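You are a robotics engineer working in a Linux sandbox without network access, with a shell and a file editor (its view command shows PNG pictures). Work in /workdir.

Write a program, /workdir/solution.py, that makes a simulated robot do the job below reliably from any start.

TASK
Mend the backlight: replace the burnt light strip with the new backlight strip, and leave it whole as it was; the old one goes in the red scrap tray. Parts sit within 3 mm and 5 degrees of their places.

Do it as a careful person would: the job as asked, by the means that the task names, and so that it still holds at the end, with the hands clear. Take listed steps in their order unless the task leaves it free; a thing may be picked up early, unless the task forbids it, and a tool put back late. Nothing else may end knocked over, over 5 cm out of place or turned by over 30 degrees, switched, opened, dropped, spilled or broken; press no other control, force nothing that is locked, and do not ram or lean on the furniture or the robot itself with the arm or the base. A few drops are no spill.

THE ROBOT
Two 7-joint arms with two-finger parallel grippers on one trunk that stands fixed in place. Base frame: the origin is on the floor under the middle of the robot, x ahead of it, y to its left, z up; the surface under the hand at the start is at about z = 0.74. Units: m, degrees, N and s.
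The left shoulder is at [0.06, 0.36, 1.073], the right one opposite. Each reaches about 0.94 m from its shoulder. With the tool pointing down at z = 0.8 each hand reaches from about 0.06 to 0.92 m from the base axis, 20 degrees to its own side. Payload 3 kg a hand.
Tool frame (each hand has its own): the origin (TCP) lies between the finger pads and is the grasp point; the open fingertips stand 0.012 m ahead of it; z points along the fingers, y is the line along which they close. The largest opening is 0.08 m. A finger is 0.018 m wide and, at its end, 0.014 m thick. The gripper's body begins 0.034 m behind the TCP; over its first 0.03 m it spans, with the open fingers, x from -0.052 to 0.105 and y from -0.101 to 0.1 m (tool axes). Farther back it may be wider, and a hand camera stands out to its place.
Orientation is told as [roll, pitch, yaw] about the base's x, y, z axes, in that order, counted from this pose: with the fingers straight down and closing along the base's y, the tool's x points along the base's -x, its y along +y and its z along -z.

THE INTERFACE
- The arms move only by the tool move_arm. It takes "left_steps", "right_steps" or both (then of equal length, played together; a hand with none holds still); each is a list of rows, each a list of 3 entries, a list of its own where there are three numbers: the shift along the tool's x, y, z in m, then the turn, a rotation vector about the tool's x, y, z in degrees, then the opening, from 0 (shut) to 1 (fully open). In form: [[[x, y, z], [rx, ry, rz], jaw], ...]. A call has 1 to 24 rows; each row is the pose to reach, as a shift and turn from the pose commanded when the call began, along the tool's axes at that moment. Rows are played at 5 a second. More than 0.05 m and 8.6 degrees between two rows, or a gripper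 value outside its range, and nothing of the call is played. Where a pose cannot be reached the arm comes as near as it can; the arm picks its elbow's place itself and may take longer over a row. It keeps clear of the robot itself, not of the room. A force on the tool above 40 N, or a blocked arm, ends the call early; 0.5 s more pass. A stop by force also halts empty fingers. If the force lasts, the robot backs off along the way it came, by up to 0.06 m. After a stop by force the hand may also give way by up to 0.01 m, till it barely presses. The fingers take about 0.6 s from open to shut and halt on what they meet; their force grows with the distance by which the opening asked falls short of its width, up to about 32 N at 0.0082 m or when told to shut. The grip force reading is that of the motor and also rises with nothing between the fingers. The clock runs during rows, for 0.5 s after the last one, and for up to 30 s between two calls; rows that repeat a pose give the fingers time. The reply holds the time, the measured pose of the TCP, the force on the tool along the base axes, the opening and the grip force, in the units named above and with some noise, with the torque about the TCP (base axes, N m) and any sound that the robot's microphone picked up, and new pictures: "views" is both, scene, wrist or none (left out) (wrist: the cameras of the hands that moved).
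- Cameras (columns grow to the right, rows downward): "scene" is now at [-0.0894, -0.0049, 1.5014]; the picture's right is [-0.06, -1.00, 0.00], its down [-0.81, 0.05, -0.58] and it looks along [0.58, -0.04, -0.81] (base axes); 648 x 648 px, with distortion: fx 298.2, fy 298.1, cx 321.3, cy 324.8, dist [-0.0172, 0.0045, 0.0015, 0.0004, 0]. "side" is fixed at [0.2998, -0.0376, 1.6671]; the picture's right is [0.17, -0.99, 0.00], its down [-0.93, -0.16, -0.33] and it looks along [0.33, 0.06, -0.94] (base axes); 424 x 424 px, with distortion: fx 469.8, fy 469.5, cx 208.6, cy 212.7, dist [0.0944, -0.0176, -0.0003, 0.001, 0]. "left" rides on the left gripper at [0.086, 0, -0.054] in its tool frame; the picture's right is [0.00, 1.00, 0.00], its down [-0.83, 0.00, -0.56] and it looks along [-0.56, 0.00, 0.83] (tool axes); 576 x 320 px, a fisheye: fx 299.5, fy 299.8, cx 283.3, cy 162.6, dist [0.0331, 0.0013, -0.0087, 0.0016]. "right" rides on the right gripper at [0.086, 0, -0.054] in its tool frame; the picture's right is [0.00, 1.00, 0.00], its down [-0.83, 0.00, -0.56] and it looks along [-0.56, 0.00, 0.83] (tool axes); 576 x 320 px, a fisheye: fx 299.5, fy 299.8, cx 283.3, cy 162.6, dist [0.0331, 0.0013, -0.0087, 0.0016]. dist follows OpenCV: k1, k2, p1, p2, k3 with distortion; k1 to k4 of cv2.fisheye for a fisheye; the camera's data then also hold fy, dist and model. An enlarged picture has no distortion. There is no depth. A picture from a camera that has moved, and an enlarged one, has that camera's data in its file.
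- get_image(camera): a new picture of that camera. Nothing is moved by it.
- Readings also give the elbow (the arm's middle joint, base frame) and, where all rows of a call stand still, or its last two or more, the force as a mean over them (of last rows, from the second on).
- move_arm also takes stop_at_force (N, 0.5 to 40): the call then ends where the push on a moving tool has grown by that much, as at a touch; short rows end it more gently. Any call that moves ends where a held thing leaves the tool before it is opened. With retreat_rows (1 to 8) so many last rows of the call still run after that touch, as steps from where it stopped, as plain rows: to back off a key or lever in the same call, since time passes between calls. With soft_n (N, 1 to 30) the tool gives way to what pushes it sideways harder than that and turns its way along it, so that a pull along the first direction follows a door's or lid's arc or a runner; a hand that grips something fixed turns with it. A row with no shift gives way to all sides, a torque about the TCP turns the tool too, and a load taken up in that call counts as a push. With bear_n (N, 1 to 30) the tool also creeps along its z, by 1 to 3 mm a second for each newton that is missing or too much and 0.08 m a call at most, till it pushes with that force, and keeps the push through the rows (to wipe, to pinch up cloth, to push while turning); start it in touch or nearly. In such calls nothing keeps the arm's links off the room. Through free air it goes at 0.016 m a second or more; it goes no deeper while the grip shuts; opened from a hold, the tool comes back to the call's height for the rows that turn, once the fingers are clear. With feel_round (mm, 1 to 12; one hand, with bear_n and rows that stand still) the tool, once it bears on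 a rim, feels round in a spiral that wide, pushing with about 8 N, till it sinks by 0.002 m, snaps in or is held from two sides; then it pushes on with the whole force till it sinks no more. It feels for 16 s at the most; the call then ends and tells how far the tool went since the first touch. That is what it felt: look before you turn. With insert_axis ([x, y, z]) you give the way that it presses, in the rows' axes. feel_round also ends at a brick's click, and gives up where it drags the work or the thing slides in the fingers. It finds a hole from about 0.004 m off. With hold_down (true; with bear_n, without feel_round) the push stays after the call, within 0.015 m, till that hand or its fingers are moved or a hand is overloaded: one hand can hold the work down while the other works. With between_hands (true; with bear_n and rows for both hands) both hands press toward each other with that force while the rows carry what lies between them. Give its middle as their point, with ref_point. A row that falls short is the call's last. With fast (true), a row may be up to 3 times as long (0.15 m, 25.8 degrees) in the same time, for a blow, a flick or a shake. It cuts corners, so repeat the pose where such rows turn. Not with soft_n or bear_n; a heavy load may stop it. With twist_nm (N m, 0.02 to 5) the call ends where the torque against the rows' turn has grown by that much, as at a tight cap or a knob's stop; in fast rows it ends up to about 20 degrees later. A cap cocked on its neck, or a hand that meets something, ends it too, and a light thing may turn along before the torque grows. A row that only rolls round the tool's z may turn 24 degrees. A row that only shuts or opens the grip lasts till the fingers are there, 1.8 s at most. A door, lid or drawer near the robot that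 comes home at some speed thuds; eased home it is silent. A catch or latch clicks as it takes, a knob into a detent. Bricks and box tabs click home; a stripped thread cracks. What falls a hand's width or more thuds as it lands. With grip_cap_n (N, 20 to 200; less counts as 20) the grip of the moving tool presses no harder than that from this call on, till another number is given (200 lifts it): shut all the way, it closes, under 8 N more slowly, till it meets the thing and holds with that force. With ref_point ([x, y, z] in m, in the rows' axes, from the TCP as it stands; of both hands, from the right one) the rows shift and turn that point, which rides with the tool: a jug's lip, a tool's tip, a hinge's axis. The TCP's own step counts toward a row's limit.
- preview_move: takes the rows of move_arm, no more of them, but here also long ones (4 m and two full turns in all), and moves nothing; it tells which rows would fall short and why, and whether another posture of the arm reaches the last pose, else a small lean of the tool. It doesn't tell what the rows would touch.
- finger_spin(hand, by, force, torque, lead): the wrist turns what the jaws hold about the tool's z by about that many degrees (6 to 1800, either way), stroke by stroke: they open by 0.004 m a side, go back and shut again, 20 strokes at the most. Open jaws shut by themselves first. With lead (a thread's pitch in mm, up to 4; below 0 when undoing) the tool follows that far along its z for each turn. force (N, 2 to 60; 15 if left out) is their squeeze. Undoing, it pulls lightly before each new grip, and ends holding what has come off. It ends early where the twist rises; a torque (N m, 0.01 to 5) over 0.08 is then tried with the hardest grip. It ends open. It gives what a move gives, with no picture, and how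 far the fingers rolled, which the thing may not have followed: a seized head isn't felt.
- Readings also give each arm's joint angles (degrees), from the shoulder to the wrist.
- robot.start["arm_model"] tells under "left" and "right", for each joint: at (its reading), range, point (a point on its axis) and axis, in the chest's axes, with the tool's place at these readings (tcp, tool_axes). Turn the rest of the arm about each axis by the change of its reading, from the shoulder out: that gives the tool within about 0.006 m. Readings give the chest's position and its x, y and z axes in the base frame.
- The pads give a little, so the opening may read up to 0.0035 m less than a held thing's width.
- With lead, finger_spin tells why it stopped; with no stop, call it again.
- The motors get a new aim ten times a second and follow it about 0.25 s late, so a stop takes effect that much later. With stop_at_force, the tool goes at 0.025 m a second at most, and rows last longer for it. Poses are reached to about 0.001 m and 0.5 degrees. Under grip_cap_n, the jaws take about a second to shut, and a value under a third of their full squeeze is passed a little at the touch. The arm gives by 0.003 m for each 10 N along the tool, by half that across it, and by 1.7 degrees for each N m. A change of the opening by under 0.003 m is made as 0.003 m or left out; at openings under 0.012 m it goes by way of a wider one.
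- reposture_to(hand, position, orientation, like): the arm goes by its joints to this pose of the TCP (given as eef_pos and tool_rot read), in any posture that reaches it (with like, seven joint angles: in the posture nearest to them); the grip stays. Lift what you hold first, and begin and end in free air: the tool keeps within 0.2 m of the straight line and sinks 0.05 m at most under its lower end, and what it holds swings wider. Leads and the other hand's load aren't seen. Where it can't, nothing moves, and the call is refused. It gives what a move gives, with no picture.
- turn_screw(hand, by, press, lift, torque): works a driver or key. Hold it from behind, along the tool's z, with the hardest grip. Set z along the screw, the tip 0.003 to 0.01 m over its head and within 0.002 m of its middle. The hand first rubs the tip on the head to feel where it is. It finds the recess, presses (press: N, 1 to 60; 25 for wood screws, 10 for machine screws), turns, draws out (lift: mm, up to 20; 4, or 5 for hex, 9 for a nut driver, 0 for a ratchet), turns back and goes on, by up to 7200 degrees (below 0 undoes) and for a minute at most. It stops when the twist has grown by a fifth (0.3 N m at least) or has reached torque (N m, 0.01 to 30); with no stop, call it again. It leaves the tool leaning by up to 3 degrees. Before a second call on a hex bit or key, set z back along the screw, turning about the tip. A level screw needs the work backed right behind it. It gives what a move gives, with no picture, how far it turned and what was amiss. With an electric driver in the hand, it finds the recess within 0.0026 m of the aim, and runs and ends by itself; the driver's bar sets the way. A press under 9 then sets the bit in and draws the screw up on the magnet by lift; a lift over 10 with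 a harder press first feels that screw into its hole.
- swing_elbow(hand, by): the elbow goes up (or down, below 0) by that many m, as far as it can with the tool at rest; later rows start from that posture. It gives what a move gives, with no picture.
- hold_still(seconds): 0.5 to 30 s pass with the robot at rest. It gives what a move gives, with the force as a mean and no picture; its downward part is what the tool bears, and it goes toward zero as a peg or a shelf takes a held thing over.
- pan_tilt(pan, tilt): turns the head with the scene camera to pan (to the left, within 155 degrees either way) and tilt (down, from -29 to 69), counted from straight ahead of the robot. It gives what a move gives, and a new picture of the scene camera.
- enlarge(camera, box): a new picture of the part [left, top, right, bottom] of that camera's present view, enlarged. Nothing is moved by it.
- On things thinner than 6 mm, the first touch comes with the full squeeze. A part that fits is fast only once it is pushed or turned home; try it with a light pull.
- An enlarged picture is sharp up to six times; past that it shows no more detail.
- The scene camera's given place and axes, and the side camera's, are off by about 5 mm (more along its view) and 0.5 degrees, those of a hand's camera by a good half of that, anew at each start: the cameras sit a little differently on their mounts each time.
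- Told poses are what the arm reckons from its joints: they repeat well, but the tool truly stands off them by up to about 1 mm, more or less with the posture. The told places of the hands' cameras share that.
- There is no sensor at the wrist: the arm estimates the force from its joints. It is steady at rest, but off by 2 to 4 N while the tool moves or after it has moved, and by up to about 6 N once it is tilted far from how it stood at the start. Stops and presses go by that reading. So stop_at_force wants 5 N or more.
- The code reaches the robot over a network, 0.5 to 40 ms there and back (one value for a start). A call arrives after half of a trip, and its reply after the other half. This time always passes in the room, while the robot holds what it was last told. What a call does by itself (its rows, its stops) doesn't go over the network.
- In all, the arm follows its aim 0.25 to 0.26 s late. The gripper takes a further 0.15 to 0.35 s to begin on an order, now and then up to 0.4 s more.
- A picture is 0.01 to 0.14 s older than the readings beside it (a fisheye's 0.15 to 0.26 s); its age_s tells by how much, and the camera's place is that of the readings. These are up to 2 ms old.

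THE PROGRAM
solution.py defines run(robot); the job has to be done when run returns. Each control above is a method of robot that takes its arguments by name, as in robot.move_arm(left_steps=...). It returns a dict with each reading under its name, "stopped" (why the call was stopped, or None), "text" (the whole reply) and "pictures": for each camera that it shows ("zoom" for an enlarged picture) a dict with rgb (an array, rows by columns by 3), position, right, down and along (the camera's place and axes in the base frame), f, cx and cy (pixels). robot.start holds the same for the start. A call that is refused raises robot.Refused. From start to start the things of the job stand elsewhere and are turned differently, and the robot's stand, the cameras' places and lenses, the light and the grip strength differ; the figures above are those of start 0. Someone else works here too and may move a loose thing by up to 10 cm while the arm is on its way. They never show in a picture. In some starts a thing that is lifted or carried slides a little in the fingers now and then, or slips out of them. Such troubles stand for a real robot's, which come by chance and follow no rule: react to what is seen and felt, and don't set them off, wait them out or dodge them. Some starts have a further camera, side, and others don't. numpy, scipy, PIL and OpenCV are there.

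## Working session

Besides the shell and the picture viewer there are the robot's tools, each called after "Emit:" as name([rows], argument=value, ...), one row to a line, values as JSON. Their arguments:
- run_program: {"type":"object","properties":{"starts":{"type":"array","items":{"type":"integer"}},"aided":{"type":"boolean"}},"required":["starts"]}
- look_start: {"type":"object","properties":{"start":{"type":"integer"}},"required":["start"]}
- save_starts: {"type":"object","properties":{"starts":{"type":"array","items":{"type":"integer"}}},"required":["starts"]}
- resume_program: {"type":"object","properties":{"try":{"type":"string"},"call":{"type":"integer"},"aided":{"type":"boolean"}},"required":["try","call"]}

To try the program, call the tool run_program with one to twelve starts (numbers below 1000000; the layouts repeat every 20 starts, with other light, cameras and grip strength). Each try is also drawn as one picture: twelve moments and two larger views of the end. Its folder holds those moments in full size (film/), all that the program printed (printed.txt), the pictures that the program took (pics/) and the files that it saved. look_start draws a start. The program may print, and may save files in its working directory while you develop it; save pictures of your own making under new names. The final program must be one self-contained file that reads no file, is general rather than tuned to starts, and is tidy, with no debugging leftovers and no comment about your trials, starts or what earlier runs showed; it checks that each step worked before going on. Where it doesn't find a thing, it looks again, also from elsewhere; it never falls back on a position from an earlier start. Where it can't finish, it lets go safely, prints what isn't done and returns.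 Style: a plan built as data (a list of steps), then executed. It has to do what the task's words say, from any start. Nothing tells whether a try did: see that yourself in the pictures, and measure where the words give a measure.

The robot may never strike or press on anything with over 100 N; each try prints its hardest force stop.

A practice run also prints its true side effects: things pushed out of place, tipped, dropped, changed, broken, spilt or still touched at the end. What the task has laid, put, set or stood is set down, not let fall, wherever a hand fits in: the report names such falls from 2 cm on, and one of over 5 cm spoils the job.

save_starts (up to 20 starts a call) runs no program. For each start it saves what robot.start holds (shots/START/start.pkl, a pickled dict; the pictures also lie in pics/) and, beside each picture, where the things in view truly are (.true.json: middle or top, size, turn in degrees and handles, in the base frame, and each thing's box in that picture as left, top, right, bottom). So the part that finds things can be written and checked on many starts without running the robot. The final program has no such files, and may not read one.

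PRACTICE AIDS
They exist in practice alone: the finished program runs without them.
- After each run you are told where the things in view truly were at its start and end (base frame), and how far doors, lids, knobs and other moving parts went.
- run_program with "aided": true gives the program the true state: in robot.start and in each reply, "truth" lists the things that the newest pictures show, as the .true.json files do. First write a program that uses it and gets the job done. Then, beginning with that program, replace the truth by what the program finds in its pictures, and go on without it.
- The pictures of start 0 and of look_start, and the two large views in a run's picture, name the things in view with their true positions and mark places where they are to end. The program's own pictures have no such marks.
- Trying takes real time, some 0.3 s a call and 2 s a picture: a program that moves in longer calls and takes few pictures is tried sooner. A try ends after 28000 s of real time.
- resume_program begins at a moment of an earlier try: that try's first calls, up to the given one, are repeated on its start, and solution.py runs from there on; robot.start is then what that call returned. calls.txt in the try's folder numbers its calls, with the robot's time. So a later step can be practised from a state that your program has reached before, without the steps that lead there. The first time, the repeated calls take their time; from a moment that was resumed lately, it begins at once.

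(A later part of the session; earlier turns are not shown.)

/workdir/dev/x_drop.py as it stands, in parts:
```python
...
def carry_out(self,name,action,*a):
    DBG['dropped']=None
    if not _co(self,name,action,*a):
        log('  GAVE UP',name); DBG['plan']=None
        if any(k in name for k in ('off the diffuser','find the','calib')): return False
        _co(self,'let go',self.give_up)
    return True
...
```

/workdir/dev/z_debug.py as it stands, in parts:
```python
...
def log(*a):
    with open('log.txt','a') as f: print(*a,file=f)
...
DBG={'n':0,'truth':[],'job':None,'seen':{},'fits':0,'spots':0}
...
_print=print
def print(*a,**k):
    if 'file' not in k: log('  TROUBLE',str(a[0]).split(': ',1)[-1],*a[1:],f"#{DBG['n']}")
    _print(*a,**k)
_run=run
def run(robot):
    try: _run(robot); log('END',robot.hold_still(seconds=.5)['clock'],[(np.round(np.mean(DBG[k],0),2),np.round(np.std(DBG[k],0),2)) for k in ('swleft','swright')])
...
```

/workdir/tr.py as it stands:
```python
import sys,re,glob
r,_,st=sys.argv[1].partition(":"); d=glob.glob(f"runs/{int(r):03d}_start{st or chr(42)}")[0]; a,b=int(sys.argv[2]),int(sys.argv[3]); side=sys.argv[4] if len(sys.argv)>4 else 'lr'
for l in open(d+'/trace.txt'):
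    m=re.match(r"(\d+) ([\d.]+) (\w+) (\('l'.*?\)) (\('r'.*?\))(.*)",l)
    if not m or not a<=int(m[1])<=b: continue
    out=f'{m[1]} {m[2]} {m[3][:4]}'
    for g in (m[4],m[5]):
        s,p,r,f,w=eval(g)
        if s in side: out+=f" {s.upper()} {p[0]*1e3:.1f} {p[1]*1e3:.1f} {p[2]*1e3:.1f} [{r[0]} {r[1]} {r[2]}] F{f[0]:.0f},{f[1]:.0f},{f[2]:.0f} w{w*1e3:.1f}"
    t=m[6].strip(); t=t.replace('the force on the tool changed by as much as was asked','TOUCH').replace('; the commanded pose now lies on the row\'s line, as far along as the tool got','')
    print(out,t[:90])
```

Emit:
run_program(starts=[16,8,17,18,19,20], aided=true)

```text
start 16: the program ran to its end; ended at 1108 s after 819 calls; force stops 2, the hardest at 40 N; side effects: none; picture: runs/026_start16/film.png
truly, at the start (base frame, m): new backlight strip middle [0.567, 0.085, 0.763], turned 0.0 degrees; framed diffuser middle [0.597, -0.14, 0.782], turned -90.0 degrees; long rim bar middle [0.506, -0.14, 0.786], turned -90.0 degrees; long rim bar middle [0.688, -0.14, 0.786], turned -90.0 degrees; short rim bar middle [0.597, 0.011, 0.786], turned -90.0 degrees; short rim bar middle [0.597, -0.291, 0.786], turned -90.0 degrees; backlight scrap top [0.567, 0.195, 0.752], turned -90.0 degrees; repair board middle [0.567, -0.17, 0.749], turned -90.0 degrees; red scrap tray middle [0.567, 0.195, 0.759], turned -90.0 degrees; backlight pan middle [0.597, -0.14, 0.768], turned -90.0 degrees; leaflet middle [0.859, -0.193, 0.873], turned -94.0 degrees; yellow cloth middle [0.77, 0.434, 0.76], its own corners [[0.677, 0.503, 0.741], [0.712, 0.402, 0.741], [0.833, 0.339, 0.741], [0.763, 0.52, 0.758]], 22% lying open
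truly, at the end (base frame, m): new backlight strip middle [0.599, -0.141, 0.762], turned -89.0 degrees; framed diffuser middle [0.599, -0.141, 0.782], turned -89.0 degrees; long rim bar middle [0.508, -0.142, 0.786], turned -89.0 degrees; long rim bar middle [0.661, -0.142, 0.783], turned -89.0 degrees; short rim bar middle [0.597, 0.01, 0.786], turned -89.0 degrees; short rim bar middle [0.601, -0.292, 0.786], turned -89.0 degrees; burnt light strip middle [0.566, 0.194, 0.757], turned 0.0 degrees; backlight scrap top [0.567, 0.195, 0.752], turned -90.0 degrees; red scrap tray middle [0.567, 0.195, 0.759], turned -90.0 degrees; white lead plug middle [0.696, -0.693, 0.752], turned 0.0 degrees; repair board middle [0.567, -0.17, 0.749], turned -90.0 degrees; grey lead plug middle [0.683, -0.753, 0.752], turned -2.0 degrees; yellow cloth middle [0.77, 0.434, 0.76], its own corners [[0.677, 0.503, 0.741], [0.712, 0.402, 0.741], [0.833, 0.339, 0.741], [0.763, 0.52, 0.758]], 22% lying open; backlight pan middle [0.599, -0.141, 0.768], turned -89.0 degrees; blue lead plug middle [0.653, -0.808, 0.752], turned -4.0 degrees; leaflet middle [0.859, -0.193, 0.873], turned -94.0 degrees
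Could not take off the right rim bar: dropped.
Could not take off the far rim bar: dropped.
Could not take off the right support pin: dropped.
Could not take off the right support pin: the right support pin is not between the fingers.
Could not take off the right support pin: the right support pin is not between the fingers.
Could not take off the right support pin: the right support pin is not between the fingers.
Could not scrap the burnt strip: dropped.
Could not put in the right support pin: the right support pin is not between the fingers.
Could not put in the right support pin: the right support pin is not between the fingers.
Could not put in the right support pin: the right support pin is not between the fingers.
Could not put in the right support pin: the right support pin is not between the fingers.
Could not put in the far rim bar: dropped.
Could not put in the far rim bar: there is no room for the far rim bar.
Could not put in the far rim bar: there is no room for the far rim bar.
Could not put in the far rim bar: there is no room for the far rim bar.
Could not put in the left rim bar: dropped.

start 8: the program ran to its end; ended at 1172 s after 917 calls; force stops 10, the hardest at 42 N; side effects: none; picture: runs/026_start8/film.png
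truly, at the start (base frame, m): new backlight strip middle [0.517, 0.085, 0.763], turned 0.0 degrees; framed diffuser middle [0.547, -0.14, 0.782], turned -90.0 degrees; long rim bar middle [0.456, -0.14, 0.786], turned -90.0 degrees; long rim bar middle [0.638, -0.14, 0.786], turned -90.0 degrees; short rim bar middle [0.547, 0.011, 0.786], turned -90.0 degrees; short rim bar middle [0.547, -0.291, 0.786], turned -90.0 degrees; backlight scrap top [0.517, 0.195, 0.752], turned -90.0 degrees; repair board middle [0.517, -0.17, 0.749], turned -90.0 degrees; backlight pan middle [0.547, -0.14, 0.768], turned -90.0 degrees; red scrap tray middle [0.517, 0.195, 0.759], turned -90.0 degrees; leaflet middle [0.835, -0.169, 0.873], turned -99.0 degrees; yellow cloth middle [0.72, 0.434, 0.76], its own corners [[0.627, 0.504, 0.741], [0.662, 0.402, 0.741], [0.782, 0.339, 0.741], [0.713, 0.52, 0.758]], 22% lying open
truly, at the end (base frame, m): new backlight strip middle [0.549, -0.142, 0.762], turned -90.0 degrees; framed diffuser middle [0.55, -0.141, 0.782], turned -90.0 degrees; long rim bar middle [0.497, -0.145, 0.783], turned -100.0 degrees; long rim bar middle [0.641, -0.142, 0.786], turned -91.0 degrees; short rim bar middle [0.55, 0.01, 0.786], turned -90.0 degrees; short rim bar middle [0.548, -0.293, 0.786], turned -91.0 degrees; burnt light strip middle [0.518, 0.192, 0.757], turned 0.0 degrees; backlight scrap top [0.517, 0.194, 0.752], turned -90.0 degrees; red scrap tray middle [0.517, 0.194, 0.759], turned -90.0 degrees; white lead plug middle [0.646, -0.693, 0.752], turned 0.0 degrees; repair board middle [0.518, -0.17, 0.749], turned -90.0 degrees; grey lead plug middle [0.634, -0.753, 0.752], turned -2.0 degrees; yellow cloth middle [0.72, 0.434, 0.76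], its own corners [[0.627, 0.504, 0.741], [0.662, 0.402, 0.741], [0.782, 0.339, 0.741], [0.713, 0.52, 0.758]], 22% lying open; backlight pan middle [0.549, -0.141, 0.768], turned -90.0 degrees; blue lead plug middle [0.604, -0.808, 0.752], turned -4.0 degrees; lead board middle [0.74, -0.748, 0.744], turned -90.0 degrees
Could not take off the right rim bar: dropped.
Could not take off the near rim bar: dropped.
Could not take off the near rim bar: the near rim bar had to be slid clear first.
Could not take off the near rim bar: the near rim bar had to be slid clear first.
Could not take off the far rim bar: dropped.
Could not take off the left support pin: dropped.
Could not put in the right support pin: dropped.
Could not put in the left support pin: dropped.
Could not put in the near rim bar: the near rim bar does not go into its seat.
Could not put in the near rim bar: dropped.
Could not put in the near rim bar: the near rim bar is not between the fingers.
Could not put in the near rim bar: the near rim bar had to be slid clear first.

start 17: the program ran to its end; ended at 248 s after 164 calls; force stops 0; side effects: none; picture: runs/026_start17/film.png
truly, at the start (base frame, m): new backlight strip middle [0.467, 0.185, 0.763], turned 0.0 degrees; framed diffuser middle [0.497, -0.04, 0.782], turned -90.0 degrees; long rim bar middle [0.406, -0.04, 0.786], turned -90.0 degrees; long rim bar middle [0.588, -0.04, 0.786], turned -90.0 degrees; short rim bar middle [0.497, 0.111, 0.786], turned -90.0 degrees; short rim bar middle [0.497, -0.191, 0.786], turned -90.0 degrees; backlight scrap top [0.467, 0.295, 0.752], turned -90.0 degrees; red scrap tray middle [0.467, 0.295, 0.759], turned -90.0 degrees; leaflet middle [0.773, -0.146, 0.873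], turned -83.0 degrees; backlight pan middle [0.497, -0.04, 0.768], turned -90.0 degrees; repair board middle [0.467, -0.07, 0.749], turned -90.0 degrees; yellow cloth middle [0.67, 0.534, 0.76], its own corners [[0.577, 0.604, 0.741], [0.612, 0.502, 0.741], [0.732, 0.439, 0.741], [0.663, 0.62, 0.758]], 22% lying open
truly, at the end (base frame, m): new backlight strip middle [0.467, 0.185, 0.763], turned 0.0 degrees; framed diffuser middle [0.497, -0.04, 0.782], turned -90.0 degrees; long rim bar middle [0.406, -0.04, 0.786], turned -90.0 degrees; long rim bar middle [0.588, -0.041, 0.786], turned -90.0 degrees; short rim bar middle [0.497, 0.111, 0.786], turned -90.0 degrees; short rim bar middle [0.386, -0.405, 0.754], turned -9.0 degrees; backlight scrap top [0.467, 0.295, 0.752], turned -90.0 degrees; red scrap tray middle [0.467, 0.295, 0.759], turned -90.0 degrees; yellow cloth middle [0.67, 0.534, 0.76], its own corners [[0.577, 0.604, 0.741], [0.612, 0.502, 0.741], [0.732, 0.439, 0.741], [0.663, 0.62, 0.758]], 22% lying open; backlight pan middle [0.497, -0.04, 0.768], turned -90.0 degrees; white lead middle [0.69, -0.593, 0.751]; repair board middle [0.467, -0.07, 0.749], turned -90.0 degrees; lead board middle [0.69, -0.648, 0.744], turned -90.0 degrees; grey lead middle [0.69, -0.653, 0.751]; white lead plug middle [0.784, -0.593, 0.752], turned 179.0 degrees
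t reach.
Could not let go: the right arm cannot reach.
Could not let go: the right arm cannot reach.
Could not let go: the right arm cannot reach.
Could not let go: the right arm cannot reach.
Could not take off the left rim bar: the right arm cannot reach.
Could not take off the left rim bar: the right arm cannot reach.
Could not take off the left rim bar: the right arm cannot reach.
Could not take off the left rim bar: the right arm cannot reach.
Could not let go: the right arm cannot reach.
Could not let go: the right arm cannot reach.
Could not let go: the right arm cannot reach.
Could not let go: the right arm cannot reach.
Could not take off the near rim bar: the right arm cannot reach.
Could not take off the near rim bar: the right arm cannot reach.
Could not take off the near rim bar: the right arm cannot reach.
Could not take off the near rim bar: the right arm cannot reach.
Could not let go: the right arm cannot reach.
Could not let go: the right arm cannot reach.
Could not let go: the right arm cannot reach.
Could not let go: the right arm cannot reach.
Could not take off the far rim bar: the right arm cannot reach.
Could not take off the far rim bar: the right arm cannot reach.
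Could not take off the far rim bar: the right arm cannot reach.
Could not take off the far rim bar: the right arm cannot reach.
Could not let go: the right arm cannot reach.
Could not let go: the right arm cannot reach.
Could not let go: the right arm cannot reach.
Could not let go: the right arm cannot reach.
Could not take off the diffuser: the right arm cannot reach.
Could not take off the diffuser: the right arm cannot reach.
Could not take off the diffuser: the right arm cannot reach.
Could not take off the diffuser: the right arm cannot reach.
Could not let go: the right arm cannot reach.
Could not let go: the right arm cannot reach.
Could not let go: the right arm cannot reach.
Could not let go: the right arm cannot reach.
Could not let go: the right arm cannot reach.
Could not let go: the right arm cannot reach.
Could not let go: the right arm cannot reach.
Could not let go: the right arm cannot reach.
Not done: take off the diffuser; find the burnt strip; take off the left support pin; take off the right support pin; scrap the burnt strip; put in the new strip; put in the right support pin; put in the left support pin; put in the diffuser; put in the far rim bar; put in the near rim bar; put in the left rim bar; put in the right rim bar; look the backlight over

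start 18: the program ran to its end; ended at 2015 s after 1332 calls; force stops 2, the hardest at 40 N; side effects: backlight pan was pushed out of place; picture: runs/026_start18/film.png
truly, at the start (base frame, m): new backlight strip middle [0.517, 0.085, 0.763], turned 0.0 degrees; framed diffuser middle [0.547, -0.14, 0.782], turned -90.0 degrees; long rim bar middle [0.456, -0.14, 0.786], turned -90.0 degrees; long rim bar middle [0.638, -0.14, 0.786], turned -90.0 degrees; short rim bar middle [0.547, 0.011, 0.786], turned -90.0 degrees; short rim bar middle [0.547, -0.291, 0.786], turned -90.0 degrees; backlight scrap top [0.517, 0.195, 0.752], turned -90.0 degrees; red scrap tray middle [0.517, 0.195, 0.759], turned -90.0 degrees; repair board middle [0.517, -0.17, 0.749], turned -90.0 degrees; leaflet middle [0.833, -0.107, 0.873], turned -80.0 degrees; backlight pan middle [0.547, -0.14, 0.768], turned -90.0 degrees; white lead plug middle [0.646, -0.693, 0.752], turned 0.0 degrees; yellow cloth middle [0.72, 0.434, 0.76], its own corners [[0.627, 0.504, 0.741], [0.662, 0.402, 0.741], [0.782, 0.339, 0.741], [0.713, 0.52, 0.758]], 22% lying open
truly, at the end (base frame, m): backlight strip middle [0.427, -0.265, 0.782], turned -73.0 degrees; backlight strip middle [0.532, -0.234, 0.78], turned -73.0 degrees; new backlight strip middle [0.522, 0.083, 0.763], turned -2.0 degrees; framed diffuser middle [0.587, -0.455, 0.755], turned -90.0 degrees; blue support pin middle [0.404, -0.191, 0.789], turned -73.0 degrees; blue support pin middle [0.435, -0.378, 0.774], turned 86.0 degrees; blue support pin middle [0.366, 0.022, 0.756], turned -159.0 degrees; blue support pin middle [0.544, 0.196, 0.761], turned 0.0 degrees; blue support pin middle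 [0.51, -0.159, 0.787], turned -73.0 degrees; blue support pin middle [0.54, -0.259, 0.783], turned -73.0 degrees; long rim bar middle [0.403, -0.278, 0.76], turned -90.0 degrees; long rim bar middle [0.365, -0.168, 0.754], turned -90.0 degrees; short rim bar middle [0.403, -0.065, 0.754], turned 179.0 degrees; short rim bar middle [0.422, -0.529, 0.754], turned 0.0 degrees; burnt light strip middle [0.518, 0.195, 0.757], turned 0.0 degrees; backlight scrap top [0.517, 0.196, 0.752], turned -90.0 degrees
not take off the right support pin: the right support pin is not between the fingers.
Could not take off the right support pin: the right support pin is not between the fingers.
Could not put in the new strip: dropped.
Could not put in the new strip: the pan cannot be measured.
Could not put in the new strip: the new strip had to be slid clear first.
Could not put in the new strip: the new strip had to be slid clear first.
Could not put in the right support pin: the pan cannot be measured.
Could not put in the right support pin: the right support pin is not where it was.
Could not put in the right support pin: the right support pin is not where it was.
Could not put in the right support pin: the right support pin is not where it was.
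Could not put in the left support pin: the left arm cannot reach.
Could not put in the left support pin: the left arm cannot reach.
Could not put in the left support pin: the left arm cannot reach.
Could not put in the left support pin: the left arm cannot reach.
Could not put in the diffuser: the pan cannot be measured.
Could not put in the diffuser: the pan cannot be measured.
Could not put in the diffuser: the pan cannot be measured.
Could not put in the diffuser: the pan cannot be measured.
Could not put in the far rim bar: the pan cannot be measured.
Could not put in the far rim bar: the pan cannot be measured.
Could not put in the far rim bar: the pan cannot be measured.
Could not put in the far rim bar: the pan cannot be measured.
Could not put in the near rim bar: the pan cannot be measured.
Could not put in the near rim bar: the pan cannot be measured.
Could not put in the near rim bar: the pan cannot be measured.
Could not put in the near rim bar: the pan cannot be measured.
Could not put in the left rim bar: the left arm cannot reach.
Could not put in the left rim bar: the left arm cannot reach.
Could not put in the left rim bar: the left arm cannot reach.
Could not put in the left rim bar: the left arm cannot reach.
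Could not put in the right rim bar: the pan cannot be measured.
Could not put in the right rim bar: the pan cannot be measured.
Could not put in the right rim bar: the pan cannot be measured.
Could not put in the right rim bar: the pan cannot be measured.
Could not look the backlight over: the pan cannot be measured.
Could not look the backlight over: the pan cannot be measured.
Could not look the backlight over: the pan cannot be measured.
Could not look the backlight over: the pan cannot be measured.

start 19: the program ran to its end; ended at 1711 s after 1065 calls; force stops 6, the hardest at 40 N; side effects: backlight pan was pushed out of place; picture: runs/026_start19/film.png
truly, at the start (base frame, m): new backlight strip middle [0.517, 0.085, 0.763], turned 0.0 degrees; framed diffuser middle [0.547, -0.14, 0.782], turned -90.0 degrees; long rim bar middle [0.456, -0.14, 0.786], turned -90.0 degrees; long rim bar middle [0.638, -0.14, 0.786], turned -90.0 degrees; short rim bar middle [0.547, 0.011, 0.786], turned -90.0 degrees; short rim bar middle [0.547, -0.291, 0.786], turned -90.0 degrees; backlight scrap top [0.517, 0.195, 0.752], turned -90.0 degrees; red scrap tray middle [0.517, 0.195, 0.759], turned -90.0 degrees; backlight pan middle [0.547, -0.14, 0.768], turned -90.0 degrees; repair board middle [0.517, -0.17, 0.749], turned -90.0 degrees; leaflet middle [0.844, -0.1, 0.873], turned -80.0 degrees; yellow cloth middle [0.72, 0.434, 0.76], its own corners [[0.627, 0.504, 0.741], [0.662, 0.402, 0.741], [0.782, 0.339, 0.741], [0.713, 0.52, 0.758]], 22% lying open
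truly, at the end (base frame, m): backlight strip middle [0.397, -0.143, 0.762], turned -101.0 degrees; backlight strip middle [0.505, -0.164, 0.762], turned -101.0 degrees; new backlight strip middle [0.451, -0.153, 0.762], turned -101.0 degrees; framed diffuser middle [0.533, -0.476, 0.755], turned -91.0 degrees; blue support pin middle [0.412, -0.066, 0.767], turned -98.0 degrees; blue support pin middle [0.392, -0.168, 0.767], turned -101.0 degrees; blue support pin middle [0.52, -0.087, 0.767], turned -101.0 degrees; blue support pin middle [0.5, -0.189, 0.767], turned -101.0 degrees; long rim bar middle [0.312, -0.274, 0.746], turned -101.0 degrees; long rim bar middle [0.314, -0.156, 0.746], turned -98.0 degrees; short rim bar middle [0.368, -0.047, 0.754], turned 169.0 degrees; short rim bar middle [0.423, -0.529, 0.754], turned 0.0 degrees; burnt light strip middle [0.518, 0.192, 0.757], turned 0.0 degrees; backlight scrap top [0.517, 0.195, 0.752], turned -90.0 degrees; red scrap tray middle [0.517, 0.195, 0.759], turned -90.0 degrees; white lead plug middle [0.646, -0.693, 0.752], turned 0.0 degrees
ould not put in the new strip: dropped.
Could not put in the right support pin: the right support pin is not where it was.
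Could not put in the right support pin: the right support pin is not where it was.
Could not put in the right support pin: the right support pin is not where it was.
Could not put in the right support pin: the right support pin is not where it was.
Could not put in the left support pin: the left support pin is not where it was.
Could not put in the left support pin: the left support pin is not between the fingers.
Could not put in the left support pin: the left support pin is not where it was.
Could not put in the left support pin: the left support pin is not where it was.
Could not put in the diffuser: dropped.
Could not put in the diffuser: the diffuser is not between the fingers.
Could not put in the diffuser: the diffuser had to be slid clear first.
Could not put in the diffuser: the diffuser had to be slid clear first.
Could not put in the far rim bar: dropped.
Could not put in the far rim bar: the far rim bar had to be slid clear first.
Could not put in the far rim bar: there is no room for the far rim bar.
Could not put in the far rim bar: stopped in row 1 (right hand): the force on the tool passed its limit at 40 N (the readings are from after the stop); the commanded pose is now the measured one.
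Could not put in the near rim bar: the pan cannot be measured.
Could not put in the near rim bar: the near rim bar is not where it was.
Could not put in the near rim bar: the near rim bar is not to be seen.
Could not put in the near rim bar: the near rim bar is not to be seen.
Could not put in the left rim bar: the left rim bar is not where it was.
Could not put in the left rim bar: stopped in row 9 (left hand): the arm was blocked (forearm on something outside); the commanded pose is now the measured one.
Could not put in the left rim bar: the left rim bar is not between the fingers.
Could not put in the left rim bar: stopped in row 1 (left hand): the force on the tool passed its limit at 40 N (the readings are from after the stop); the commanded pose is now the measured one.
Could not put in the right rim bar: something is in the way of gripping the right rim bar.
Could not put in the right rim bar: something is in the way of gripping the right rim bar.
Could not put in the right rim bar: something is in the way of gripping the right rim bar.
Could not put in the right rim bar: something is in the way of gripping the right rim bar.

start 20: the program ran to its end; ended at 1674 s after 1249 calls; force stops 0; side effects: backlight pan was pushed out of place; picture: runs/026_start20/film.png
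truly, at the start (base frame, m): new backlight strip middle [0.617, 0.085, 0.763], turned 0.0 degrees; framed diffuser middle [0.647, -0.14, 0.782], turned -90.0 degrees; long rim bar middle [0.556, -0.14, 0.786], turned -90.0 degrees; long rim bar middle [0.738, -0.14, 0.786], turned -90.0 degrees; short rim bar middle [0.647, 0.012, 0.786], turned -90.0 degrees; short rim bar middle [0.647, -0.291, 0.786], turned -90.0 degrees; backlight scrap top [0.617, 0.195, 0.752], turned -90.0 degrees; red scrap tray middle [0.617, 0.195, 0.759], turned -90.0 degrees; repair board middle [0.617, -0.17, 0.749], turned -90.0 degrees; backlight pan middle [0.647, -0.14, 0.768], turned -90.0 degrees; yellow cloth middle [0.82, 0.434, 0.76], its own corners [[0.727, 0.504, 0.741], [0.762, 0.402, 0.741], [0.882, 0.339, 0.741], [0.813, 0.52, 0.758]], 22% lying open
truly, at the end (base frame, m): backlight strip middle [0.577, -0.082, 0.762], turned -94.0 degrees; backlight strip middle [0.687, -0.091, 0.762], turned -95.0 degrees; new backlight strip middle [0.629, 0.121, 0.753], turned -2.0 degrees; framed diffuser middle [0.689, -0.455, 0.755], turned -90.0 degrees; blue support pin middle [0.583, -0.004, 0.767], turned -95.0 degrees; blue support pin middle [0.575, -0.108, 0.767], turned -95.0 degrees; blue support pin middle [0.465, 0.019, 0.756], turned 1.0 degrees; blue support pin middle [0.551, -0.369, 0.756], turned -78.0 degrees; blue support pin middle [0.693, -0.013, 0.767], turned -95.0 degrees; blue support pin middle [0.685, -0.117, 0.767], turned -95.0 degrees; long rim bar middle [0.505, -0.28, 0.754], turned -90.0 degrees; long rim bar middle [0.466, -0.17, 0.754], turned -89.0 degrees; short rim bar middle [0.502, -0.051, 0.754], turned -180.0 degrees; short rim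 bar middle [0.526, -0.53, 0.754], turned 0.0 degrees; burnt light strip middle [0.617, 0.193, 0.757], turned 0.0 degrees; backlight scrap top [0.617, 0.196, 0.752], turned -90.0 degrees
rim bar had to be slid clear first.
Could not take off the diffuser: dropped.
Could not take off the left support pin: dropped.
Could not take off the left support pin: something is in the way of gripping the left support pin.
Could not put in the new strip: dropped.
Could not put in the new strip: the pan cannot be measured.
Could not put in the new strip: there is no room for the new strip.
Could not put in the new strip: there is no room for the new strip.
Could not put in the right support pin: the pan cannot be measured.
Could not put in the right support pin: the pan cannot be measured.
Could not put in the right support pin: the pan cannot be measured.
Could not put in the right support pin: the pan cannot be measured.
Could not put in the left support pin: the pan cannot be measured.
Could not put in the left support pin: the pan cannot be measured.
Could not put in the left support pin: the pan cannot be measured.
Could not put in the left support pin: the pan cannot be measured.
Could not put in the diffuser: the pan cannot be measured.
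Could not put in the diffuser: the pan cannot be measured.
Could not put in the diffuser: the pan cannot be measured.
Could not put in the diffuser: the pan cannot be measured.
Could not put in the far rim bar: the pan cannot be measured.
Could not put in the far rim bar: the pan cannot be measured.
Could not put in the far rim bar: the pan cannot be measured.
Could not put in the far rim bar: the pan cannot be measured.
Could not put in the near rim bar: the pan cannot be measured.
Could not put in the near rim bar: the pan cannot be measured.
Could not put in the near rim bar: the pan cannot be measured.
Could not put in the near rim bar: the pan cannot be measured.
Could not put in the left rim bar: the pan cannot be measured.
Could not put in the left rim bar: the pan cannot be measured.
Could not put in the left rim bar: the pan cannot be measured.
Could not put in the left rim bar: the pan cannot be measured.
Could not put in the right rim bar: the pan cannot be measured.
Could not put in the right rim bar: the pan cannot be measured.
Could not put in the right rim bar: the pan cannot be measured.
Could not put in the right rim bar: the pan cannot be measured.
Could not look the backlight over: the pan cannot be measured.
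Could not look the backlight over: the pan cannot be measured.
Could not look the backlight over: the pan cannot be measured.
Could not look the backlight over: the pan cannot be measured.
```

```bash
cd /workdir
python - <<'EOF'
s=open('/workdir/dev/x_drop.py').read()
s+='''
def print(*a,**k):
    if 'file' in k: return _print(*a,**k)
    log('  TROUBLE',str(a[0]).split(': ',1)[-1],*a[1:],f"#{DBG['n']}")
'''
s=s.replace("        if any(k in name for k in ('off the diffuser','find the','calib')): return False\n","        DBG['gave']=DBG.get('gave',0)+1\n        if DBG['gave']>1 or any(k in name for k in ('take off','find the','calib','let go')): return False\n")
open('/workdir/dev/x_drop.py','w').write(s)
EOF
python lg.py 26 16 8; python lg.py 26 17 | cut -c1-700;  python lg.py 26 18 | cut -c1-1700; python lg.py 26 19 | cut -c1-1500; python lg.py 26 20 | cut -c1-2000
```

```text
##### runs/026_start16
 | surve  | calib r | calib l | find_  | -rrb <DROP across 0.74 [-117, -373, 48] -6 #90 > <G [([-105,-346,-1],-15)])> <TRUE [-104, -346, -1] h 12 yaw -15.0 tilt 0 > | -lrb <#149 40Nr> | -nrb | -frb <DROP across 0.96 [-182, -30, 58] 0 #241 > <G [([-180,-29,0],0)])> <TRUE [-180, -29, -1] h 12 yaw -90.0 tilt 0 > <#255 40Nr> | -d | find_  <ROW 0 > | -lsp | -rsp <DROP across 0.49 [-65, -162, 49] 0 #367 > <G [([-56,-142,4],0)> <TRUE [-49, -128, 10] h 15 yaw -90.0 tilt 0 > <is not between fingers. #382 > <G [([-47,-128,11],0)])> <TRUE [-47, -127, 10] h 15 yaw -89.0 tilt 0 > <is not between fingers. #398 > <G [([-47,-128,11],0)])> <TRUE [-47, -127, 10] h 15 yaw -89.0 tilt 0 > <is not between fingers. #414 > <GAVE UP take off the > | give_  | scrap bs <DROP up 0.26 [4, 0, 49] 1 #433 > <G [([4,-1,9],1)> <TRUE [4, 0, 8] h 10 yaw -89.0 tilt 0 > | +ns t0.2 | +rsp <G [([-49,-128,11],0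)])> <TRUE [-49, -127, 10] h 15 yaw -89.0 tilt 0 > <is not between fingers. #509 > <G [([-51,-127,11],0)])> <TRUE [-50, -127, 10] h 15 yaw -89.0 tilt 0 > <is not between fingers. #526 > <G [([-51,-128,11],0)])> <TRUE [-51, -127, 10] h 15 yaw -90.0 tilt 0 > <is not between fingers. #543 > <G [([-52,-127,11],0)])> <TRUE [-52, -127, 10] h 15 yaw -90.0 tilt 0 > <is not between fingers. #560 > <GAVE UP put in the > | give_  | +lsp t2.6 | +d t0.1 | +frb <DROP across 0.93 [79, 0, 49] 1 #638 > <G [([64,23,36],0)> <TRUE [64, -2, 28] h 12 yaw -90.0 tilt 0 > <there is no room for . #648 > <G [([63,26,36],0)])> <TRUE [64, -2, 28] h 12 yaw -90.0 tilt 0 > <there is no room for . #657 > <G [([64,27,36],0)> <TRUE [64, -2, 28] h 12 yaw -90.0 tilt 0 > <there is no room for . #666 > <GAVE UP put in the > | give_  | +nrb t1.6 | +lrb <DROP up 0.30 [-144, 91, 39] 0 #716 > <G [([-144,90,-1],0)])> <TRUE [-144, 91, -1] h 12 yaw 180.0 tilt 0 > t1.7 | +rrb t1.7 | finis  END 1108.4
##### runs/026_start8
 | surve  | calib r | calib l | find_  | -rrb <DROP across 0.66 [-107, -356, 48] -13 #85 > <G [([-86,-316,0],-28)])> <TRUE [-87, -315, 0] h 12 yaw -28.0 tilt 0 > <#99 40Nr> | -lrb <#142 40Nr> | -nrb <#189 40Nl> <DROP across 0.47 [-131, -105, 58] 0 #198 > <G [([-118,-70,0],-1)])> <TRUE [-118, -70, 0] h 12 yaw -90.0 tilt 0 > <DRAG F=5 to [-118, -168, 0] > <had to be slid clear first. #213 > <G [([-117,-138,-1],-1)])> <TRUE [-118, -137, 0] h 12 yaw -90.0 tilt 0 > <DRAG F=2 to [-141, -137, -1] > <had to be slid clear first. #227 > <G [([-140,-107,6],1)> <TRUE [-139, -136, 0] h 12 yaw -89.0 tilt 0 > | -frb <DROP across 1.00 [-182, -30, 58] 0 #285 > <G [([-185,-30,-1],-1)])> <TRUE [-185, -28, 0] h 12 yaw -90.0 tilt 0 > <#299 40Nr> <#310 40Nr> | -d | find_  <ROW 0 > | -lsp <DROP down 0.54 [-182, 160, 44] 0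 #373 > <G [([-182,162,0],0)])> <TRUE [-181, 162, 0] h 16 yaw -90.0 tilt 0 > <#398 40Nl> | -rsp | scrap bs | +ns t6.6 t1.9 | +rsp <DROP up 0.83 [-98, -229, 48] 0 #519 > <G [([-98,-229,0],0)])> <TRUE [-98, -228, 0] h 16 yaw -90.0 tilt 0 > <#544 40Nr> t1.0 | +lsp <DROP up 0.58 [-182, 159, 49] 0 #590 > <G [([-183,160,0],0)])> <TRUE [-182, 160, 0] h 16 yaw -89.0 tilt 0 > t3.6 | +d t0.1 | +frb t1.6 | +nrb t4.4 <#733 40Nr> <#742 40Nr> t4.1 <#751 40Nr> t9.7 t4.6 <does not go into its seat. #778 > <DROP across 0.99 [-78, -1, 49] 0 #808 > <G [([-81,-8,40],0)])> <TRUE [-81, -38, 29] h 25 yaw -90.0 tilt 3 > <is not between fingers. #823 > <G [([-80,-7,38],0)> <TRUE [-79, -38, 29] h 25 yaw -90.0 tilt 3 > <DRAG F=6 to [-55, -6, 37] > <had to be slid clear first. #838 > <GAVE UP put in the > | give_  | +lrb t1.4 | +rrb t1.9 | finis  END 1171.9
##### runs/026_start17
 | surve  | calib r | calib l | find_  | -rrb <DROP across 0.91 [-124, -390, 48] 0 #81 > <#83 out of reach> <right arm cannot reach. #83 > <#85 out of reach> <right arm cannot reach. #85 > <#87 out of reach> <right arm cannot reach. #87 > <GAVE UP take off the > | give_  <#89 out of reach> <right arm cannot reach. #89 > <#91 out of reach> <right arm cannot reach. #91 > <#93 out of reach> <right arm cannot reach. #93 > <#95 out of reach> <right arm cannot reach. #95 > | -lrb <#96 out of reach> <right arm cannot reach. #96 > <#98 out of reach> <right arm cannot reach. #98 > <#100 out of reach> <right arm cannot reach. #100 > <#102 out of reach> <right arm cannot reach. #102 > <GAVE UP take off
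##### runs/026_start18
 | surve  | calib r | calib l | find_  | -rrb <DROP across 0.76 [-116, -373, 48] -6 #78 > <G [([-102,-347,0],-17)])> <TRUE [-103, -347, 0] h 12 yaw -17.0 tilt 0 > | -lrb <#139 40Nr> <DROP across 0.24 [-60, 126, 44] 52 #148 > | -nrb <DROP across 0.62 [-138, -123, 59] 0 #194 > <G [([-120,-79,0],0)])> <TRUE [-120, -79, 0] h 12 yaw -90.0 tilt 0 > <DRAG F=4 to [-138, -153, -1] > <had to be slid clear first. #209 > <G [([-133,-137,5],-1)])> <TRUE [-133, -130, 0] h 12 yaw -91.0 tilt 0 > <DRAG F=3 to [-138, -134, 3] > <had to be slid clear first. #224 > <G [([-141,-130,-1],-4)])> <TRUE [-142, -130, 0] h 12 yaw -94.0 tilt 0 > | -frb <#282 40Nl> | -d | find_  <ROW 0 > | -lsp <DROP across 0.59 [-145, 144, 49] 0 #354 > <G [([-116,130,0],0)])> <TRUE [-116, 130, 0] h 16 yaw -90.0 tilt 0 > | -rsp <DROP up 0.32 [-1, -26, 48] 1 #412 > <G [([0,-24,12],1)> <TRUE [-1, -27, 18] h 16 yaw -89.0 tilt 1 > <is not between fingers. #426 > <G [([1,-24,12],1)> <TRUE [0, -27, 18] h 16 yaw -89.0 tilt 1 > <is not between fingers. #442 > <G [([1,-24,11],1)> <TRUE [0, -27, 18] h 16 yaw -89.0 tilt 2 > <is not between fingers. #458 > <GAVE UP take off the > | give_  | scrap bs | +ns <DROP across 0.69 [-2, 16, 48] 8 #506 > <G [([-12,54,27],22)> <TRUE [-11, 50, 4] h 51 yaw -69.0 tilt 9 > <pan cannot be measured. #550 > <G [([-25,221,9],88)> <TRUE [-25, 221, 10] h 10 yaw -2.0 tilt 0 > <DRAG F=2 to [-26, 233, 10] > <had to be slid clear first. #565 > <G [([-25,221,9],88)> <TRUE [-25, 221, 10] h 10 yaw -2.0 tilt 0 > <DRAG F=2 to [-26, 233, 10] > <had to be slid clear first. #581 > <GAVE UP put in the > | give_  | +rsp <G [([-78,32,11],1)> <TRUE [32, 29, 11] h 15 yaw -92.0 tilt 0 > <pan cannot be measured. #637 >
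##### runs/026_start19
 | surve  | calib r | calib l | find_  | -rrb <#85 40Nl> | -lrb | -nrb <DROP across 0.37 [-124, -87, 59] 0 #179 > <G [([-111,-54,0],-1)])> <TRUE [-111, -55, 0] h 12 yaw -90.0 tilt 0 > <DRAG F=5 to [-141, -150, 0] > <had to be slid clear first. #194 > <G [([-136,-132,0],-1)])> <TRUE [-136, -135, 0] h 12 yaw -91.0 tilt 0 > <#207 40Nr> | -frb <DROP down 0.85 [-182, -30, 43] 0 #256 > <G [([-182,-30,0],0)> <TRUE [-182, -31, 0] h 12 yaw -90.0 tilt 0 > | -d | find_  <ROW 0 > | -lsp <DROP up 0.49 [0, 76, 49] 0 #336 > <G [([0,74,11],0)> <TRUE [0, 77, 17] h 16 yaw -91.0 tilt 2 > <is not between fingers. #350 > <G [([0,75,12],0)> <TRUE [0, 77, 17] h 16 yaw -91.0 tilt 2 > <is not between fingers. #365 > <G [([0,74,12],0)> <TRUE [0, 77, 17] h 16 yaw -91.0 tilt 2 > <is not between fingers. #380 > <GAVE UP take off the > | give_  | -rsp <DROP up 0.42 [0, -27, 49] 0 #418 > <G [([-1,-41,11],0)])> <TRUE [1, -40, 8] h 17 yaw 97.0 tilt 90 > <is not between fingers. #432 > <G [([-4,-42,15],0)> <TRUE [-2, -40, 8] h 17 yaw 98.0 tilt 90 > <is not between fingers. #448 > <G [([-5,-42,16],0)> <TRUE [-3, -41, 8] h 17 yaw 91.0 tilt 90 > <is not between fingers. #463 > <GAVE UP take off the > | give_  | scrap bs | +ns <DROP down 0.52 [-4, -2, 28] -1 #514 > <G [([-5,-1,9],-1)> <TRUE [-4, -1, 8] h 10 yaw -91.0 tilt 0 > t-0.3 | +rsp <G [([-7,-52,15],0)])> <TRUE [-59, -26, 10] h 15 yaw -91.0 tilt 0 > <is not where it was. #578 > <G [([1,-28,11],0)> <TRUE [-59, -26, 10] h 15 yaw -91.0 tilt 0 > <is not where i
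##### runs/026_start20
 | surve  | calib r | calib l | find_  | -rrb | -lrb <DROP across 0.44 [-95, 110, 48] 30 #141 > | -nrb <DROP across 0.40 [-131, -105, 59] 0 #186 > <G [([-122,-81,0],0)])> <TRUE [-121, -82, 0] h 12 yaw -89.0 tilt 0 > <DRAG F=3 to [-122, -166, -2] > <had to be slid clear first. #200 > <G [([-121,-147,-1],0)])> <TRUE [-121, -148, 0] h 12 yaw -90.0 tilt 0 > <DRAG F=2 to [-139, -148, 0] > <had to be slid clear first. #215 > <G [([-139,-144,0],2)> <TRUE [-138, -148, 0] h 12 yaw -88.0 tilt 0 > | -frb | -d <DROP diffuser up 0.34 [1, -2, 48] 0 #296 > <G diffuser [([0,-2,26],0)> <TRUE diffuser [0, -2, 27] h 14 yaw -90.0 tilt 0 > | find_  <ROW 0 > | -lsp <DROP across 0.43 [-115, 129, 49] 0 #361 > <G [([-77,114,4],0)])> <TRUE [-78, 113, 3] h 16 yaw -90.0 tilt 0 > <something is in way of gripping . #374 > <G [([-79,113,4],-90)> <TRUE [-78, 113, 3] h 16 yaw -90.0 tilt 0 > | -rsp | scrap bs | +ns <DROP across 0.87 [2, -2, 49] 0 #489 > <G [([3,16,8],8)> <TRUE [4, 14, 3] h 38 yaw -82.0 tilt 21 > <pan cannot be measured. #538 > <G [([-17,262,0],88)])> <TRUE [-18, 260, -1] h 10 yaw -2.0 tilt 0 > <there is no room for . #548 > <G [([-17,261,0],88)])> <TRUE [-18, 260, -1] h 10 yaw -2.0 tilt 0 > <there is no room for . #560 > <GAVE UP put in the > | give_  | +rsp <pan cannot be measured. #586 > <pan cannot be measured. #607 > <pan cannot be measured. #628 > <pan cannot be measured. #649 > <GAVE UP put in the > | give_  | +lsp <pan cannot be measured. #672 > <pan cannot be measured. #693 > <pan cannot be measured. #714 > <pan cannot be measured. #735 > <GAVE UP put in the > | give_  | +d <pan cannot be measured. #758 > <pan cannot be measured. #779 > <pan cannot be measured. #800 > <pan cannot be measured. #821 > <GAVE UP put in diffuser > | give_  | +frb <pan cannot be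 measured. #842 > <pan cannot be measured. #863 > <pan cannot be measured. #884 > <pan cannot be measured. #905 > <GAVE UP put in the > | give_  | +nrb <pan cannot be measured. #926 > <pan cannot be measured. #947 > <pan ca
```

```bash
cd /workdir && python tr.py 26:17 78 85 r; grep "#83" runs/026_start17/log.txt | cut -c1-400; sed -n 83p runs/026_start17/trace.txt | cut -c200-700; python tr.py 26:20 487 514 l | cut -c1-110; grep -n "put_in new" -A22 runs/026_start20/log.txt | cut -c1-140
```

```text
78 150.5 hold R 495.9 -192.1 810.2 [0.1 0.0 -0.3] F-0,0,-1 w11.7 
79 150.5 get_ R 495.9 -192.1 810.2 [0.1 0.0 -0.3] F-0,0,-1 w11.7 taken
80 154.1 move R 372.3 -429.5 809.0 [-0.2 -1.0 90.4] F0,-0,0 w19.5 
81 155.4 move R 372.3 -429.5 809.1 [-0.2 -1.0 90.3] F0,-0,0 w0.0 
82 156.9 hold R 372.3 -429.5 809.1 [-0.2 -1.0 90.3] F0,-0,0 w0.0 
83 157.7 move R 372.3 -429.5 809.1 [-0.2 -1.0 90.3] F0,-0,0 w0.0 right hand out of reach, approached as far as the arm can: row 1 (row 1: the arm would mee
84 159.2 hold R 372.3 -429.5 809.1 [-0.2 -1.0 90.3] F0,-0,0 w0.0 
85 160.0 move R 372.3 -429.5 809.1 [-0.2 -1.0 90.3] F0,-0,0 w0.0 right hand out of reach, approached as far as the arm can: row 1 (row 1: the arm would mee
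  #83 t=157.7 right hand out of reach, approached as far as the arm can: row 1 (row 1: the arm would meet the robot's body; short by 0.012 m and 0.0 degrees)
  TROUBLE the right arm cannot reach. #83
ached as far as the arm can: row 1 (row 1: the arm would meet the robot's body; short by 0.012 m and 0.0 degrees)
487 707.9 get_ L 591.8 85.0 807.1 [-0.1 -0.1 0.3] F1,0,-1 w15.5 taken
488 711.4 move L 650.1 -114.6 807.5 [-0.2 -0.2 -90.3] F1,0,0 w24.4 
489 712.5 move L 650.1 -114.6 807.5 [-0.2 -0.2 -90.2] F1,0,0 w0.0 
490 714.0 hold L 650.1 -114.5 807.5 [-0.2 -0.2 -90.2] F1,1,0 w0.0 
491 714.9 move L 650.2 -114.6 833.8 [-0.1 -0.4 -90.3] F1,0,-0 w0.0 
492 715.9 move L 650.5 -114.1 833.5 [-0.1 -0.4 -90.2] F1,1,-1 w0.0 
493 716.6 move L 650.5 -114.1 833.5 [-0.1 -0.4 -90.2] F1,1,-1 w0.0 
494 718.1 move L 631.4 -76.5 1028.3 [0.1 0.0 -89.7] F1,2,-0 w0.0 
495 719.2 hold L 631.4 -76.8 1028.6 [0.1 0.0 -89.7] F0,1,-0 w0.0 
496 719.2 get_ L 631.4 -76.8 1028.6 [0.1 0.0 -89.7] F0,1,-0 w0.0 taken
497 731.7 move L 643.8 -78.0 834.0 [0.2 0.1 -81.8] F0,0,0 w24.1 
498 732.6 move L 644.0 -78.0 815.6 [0.2 0.1 -81.9] F0,-0,0 w24.1 
499 733.7 hold L 644.0 -78.0 815.7 [0.2 0.1 -81.9] F0,-0,0 w24.1 
500 733.7 get_ L 644.0 -78.0 815.7 [0.2 0.1 -81.9] F0,-0,0 w24.1 taken
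501 737.5 move L 645.2 -86.8 827.4 [-0.6 5.8 -81.8] F1,1,-1 w24.1 
502 738.4 move L 645.7 -87.1 799.3 [-0.7 5.8 -81.8] F0,1,-0 w24.1 
503 740.7 move L 645.2 -87.5 777.2 [-0.7 5.8 -81.8] F1,-0,-1 w24.1 
504 742.6 move L 645.1 -88.1 767.1 [-0.7 5.8 -81.8] F0,0,-0 w24.1 
505 744.0 move L 645.6 -88.1 767.4 [-0.6 5.8 -81.8] F4,1,-0 w15.9 
506 745.1 move L 645.1 -87.6 787.4 [-0.6 5.8 -81.8] F1,1,-1 w15.5 
507 746.0 move L 645.1 -88.0 797.0 [0.1 0.1 -81.8] F0,0,-1 w15.5 
508 747.1 hold L 645.2 -87.7 796.8 [0.1 0.2 -81.8] F0,0,-1 w15.5 
509 747.1 get_ L 645.2 -87.7 796.8 [0.1 0.2 -81.8] F0,0,-1 w15.5 taken
510 750.0 move L 593.0 77.0 798.9 [-1.0 -0.1 -0.5] F6,-18,-1 w15.9 
511 751.1 hold L 592.9 77.1 798.9 [-1.0 -0.1 -0.5] F5,-17,-1 w15.9 
512 751.1 get_ L 592.9 77.1 798.9 [-1.0 -0.1 -0.5] F5,-17,-1 w15.9 taken
513 752.1 move L 592.7 77.1 794.8 [-0.8 0.6 -0.5] F-0,-15,5 w15.9 
514 753.2 move L 592.2 77.0 791.1 [-0.8 0.5 -0.4] F0,-0,1 w15.5 stopped in row 3 (left hand): TOUCH
158:== put_in new strip #473 t=690.6
159-  pan l #476 f59 [0.5 -0.2 0.4 | 0.02 -0.00 -0.02] s=1.00/112 
160-  part #480 f60 [-0.7 -1.8 0.0 | 0.08 0.00 0.10] s=0.97/118 T(-1,-0,-1 yaw -0 tilt 0) w=23.7
161-  held #487 f61 [-0.0 -0.4 -0.1 | 0.37 -0.14 -0.07] s=0.98/48 T(-1,-0,-1 yaw -0 tilt 0) w=15.5
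162-  DROP new strip across 0.87 [2, -2, 49] 0 #489
163-  TROUBLE dropped. #489
164-  spot strip #496 p33 s=0.29 [-145.9 -14.7 0.0 | 0.00 0.00 -0.00] T(90,14,8 yaw 0 tilt 0)
165-  spot strip #496 p34 s=0.24 [-95.8 -52.5 0.0 | 0.00 0.00 -0.00] T(40,52,-7 yaw 0 tilt 0)
166-  spot strip #496 p35 s=0.33 [148.1 -13.3 0.0 | 0.00 0.00 -1.50] T(-94,13,-22 yaw 2 tilt 0)
167-  spot strip #496 p36 s=0.41 [142.0 8.7 0.0 | 0.00 0.00 -1.50] T(-88,-9,-37 yaw 2 tilt 0)
168-  part #496 f62 [-3.9 -2.9 -0.5 | 1.49 -0.00 0.18] s=0.26/136 T(6,19,-5 yaw 8 tilt 21) w=0.0
169-  part #496 f63 [2.2 7.6 -1.3 | 0.34 0.00 4.08] s=0.66/140 T(1,-2,-5 yaw -0 tilt 21) w=0.0
170-  part #496 f64 [2.2 -2.1 -0.5 | 0.62 0.00 -0.23] s=0.68/140 T(1,-2,-5 yaw -0 tilt 21) w=0.0
171-  part #496 f65 [1.1 -4.2 -1.3 | -0.88 0.00 -4.43] s=0.64/138 T(3,-10,-18 yaw -0 tilt 21) w=0.0
172-  part #496 f66 [3.3 3.3 -0.6 | 0.13 -0.00 0.19] s=0.21/127 T(3,-28,-20 yaw -9 tilt 21) w=0.0
173-  part #496 f67 [8.2 -3.7 2.2 | -1.24 0.00 2.91] s=0.30/143 T(-6,20,-8 yaw 5 tilt 21) w=0.0
174-  GUESSES new strip [([3, 16, 8], 8), ([3, 16, 8], 8), ([1, 24, 22], 8)]
175-  TRUE new strip [4, 14, 3] h 38 yaw -82.0 tilt 21 
176-  part #500 f68 [-0.1 2.8 1.9 | 1.49 -0.00 -0.39] s=0.53/116 T(2,-5,-7 yaw 0 tilt 21) w=24.1
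177-  part #500 f69 [-0.2 1.1 4.8 | 0.69 -0.00 -0.34] s=0.55/116 T(2,-3,-9 yaw 0 tilt 21) w=24.1
178-  part #500 f70 [-0.2 2.5 -5.1 | -1.15 0.00 -0.16] s=0.59/118 T(3,-13,-14 yaw -0 tilt 21) w=24.1
179-  held #509 f71 [0.1 0.3 1.1 | -1.09 0.03 0.14] s=0.42/48 T(2,-13,-4 yaw -0 tilt 18) w=15.5
180-  held #512 f72 [-0.0 0.8 1.8 | -0.99 0.02 0.11] s=0.56/48 T(13,1,-5 yaw 0 tilt 19) w=15.9
```

```bash
cd /workdir && grep -n "put_in new" -A42 runs/026_start20/log.txt | tail -19 | cut -c1-140; python dev/fv.py 26:20 73 74 75 76
```

```text
182-  pan l #520 f73 [-10.0 3.5 -0.0 | -0.00 -0.00 -2.37] s=0.16/114 
183-  spot pan #523 p37 s=0.44 [-6.1 34.0 0.0 | 0.00 0.00 -4.50] 
184-  spot pan #526 p38 s=0.54 [-4.1 28.0 0.0 | 0.00 0.00 -4.50] 
185-  pan l #526 f74 [9.6 -15.9 -0.0 | -0.00 0.00 0.51] s=0.23/216 
186-  pan l #529 f75 [-6.6 -0.8 0.0 | 0.00 -0.00 -1.36] s=0.17/113 
187-  spot pan #532 p39 s=0.50 [-2.5 5.8 0.0 | 0.00 0.00 0.00] 
188-  pan l #532 f76 [-13.2 -3.8 0.2 | -0.00 -0.00 0.09] s=0.65/178 
189-  pan l #535 f77 [-3.4 5.7 -0.0 | -0.00 -0.00 -0.78] s=0.16/114 
190-  spot pan #538 p40 s=0.50 [0.0 0.0 0.0 | 0.00 0.00 0.00] 
191-  pan l #538 f78 [-13.3 -3.8 0.2 | 0.00 0.00 0.14] s=0.61/180 
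192-  TROUBLE the pan cannot be measured. #538
193-  spot strip #544 p41 s=0.81 [46.1 -13.8 0.0 | 0.00 0.00 -1.50] T(-1,-2,-1 yaw -0 tilt 0)
194-  spot strip #544 p42 s=0.79 [50.0 -7.8 0.0 | 0.00 0.00 -1.50] T(5,-6,-16 yaw -0 tilt 0)
195-  spot strip #544 p43 s=0.73 [54.0 -1.7 0.0 | 0.00 0.00 -1.50] T(11,-10,-31 yaw -0 tilt 0)
196-  spot strip #544 p44 s=0.67 [58.0 -5.7 0.0 | 0.00 0.00 -1.50] T(7,-14,-46 yaw -0 tilt 0)
197-    yellow 0.33
198-    yellow 0.07
199-    yellow -0.17
200-    yellow 0.07
```

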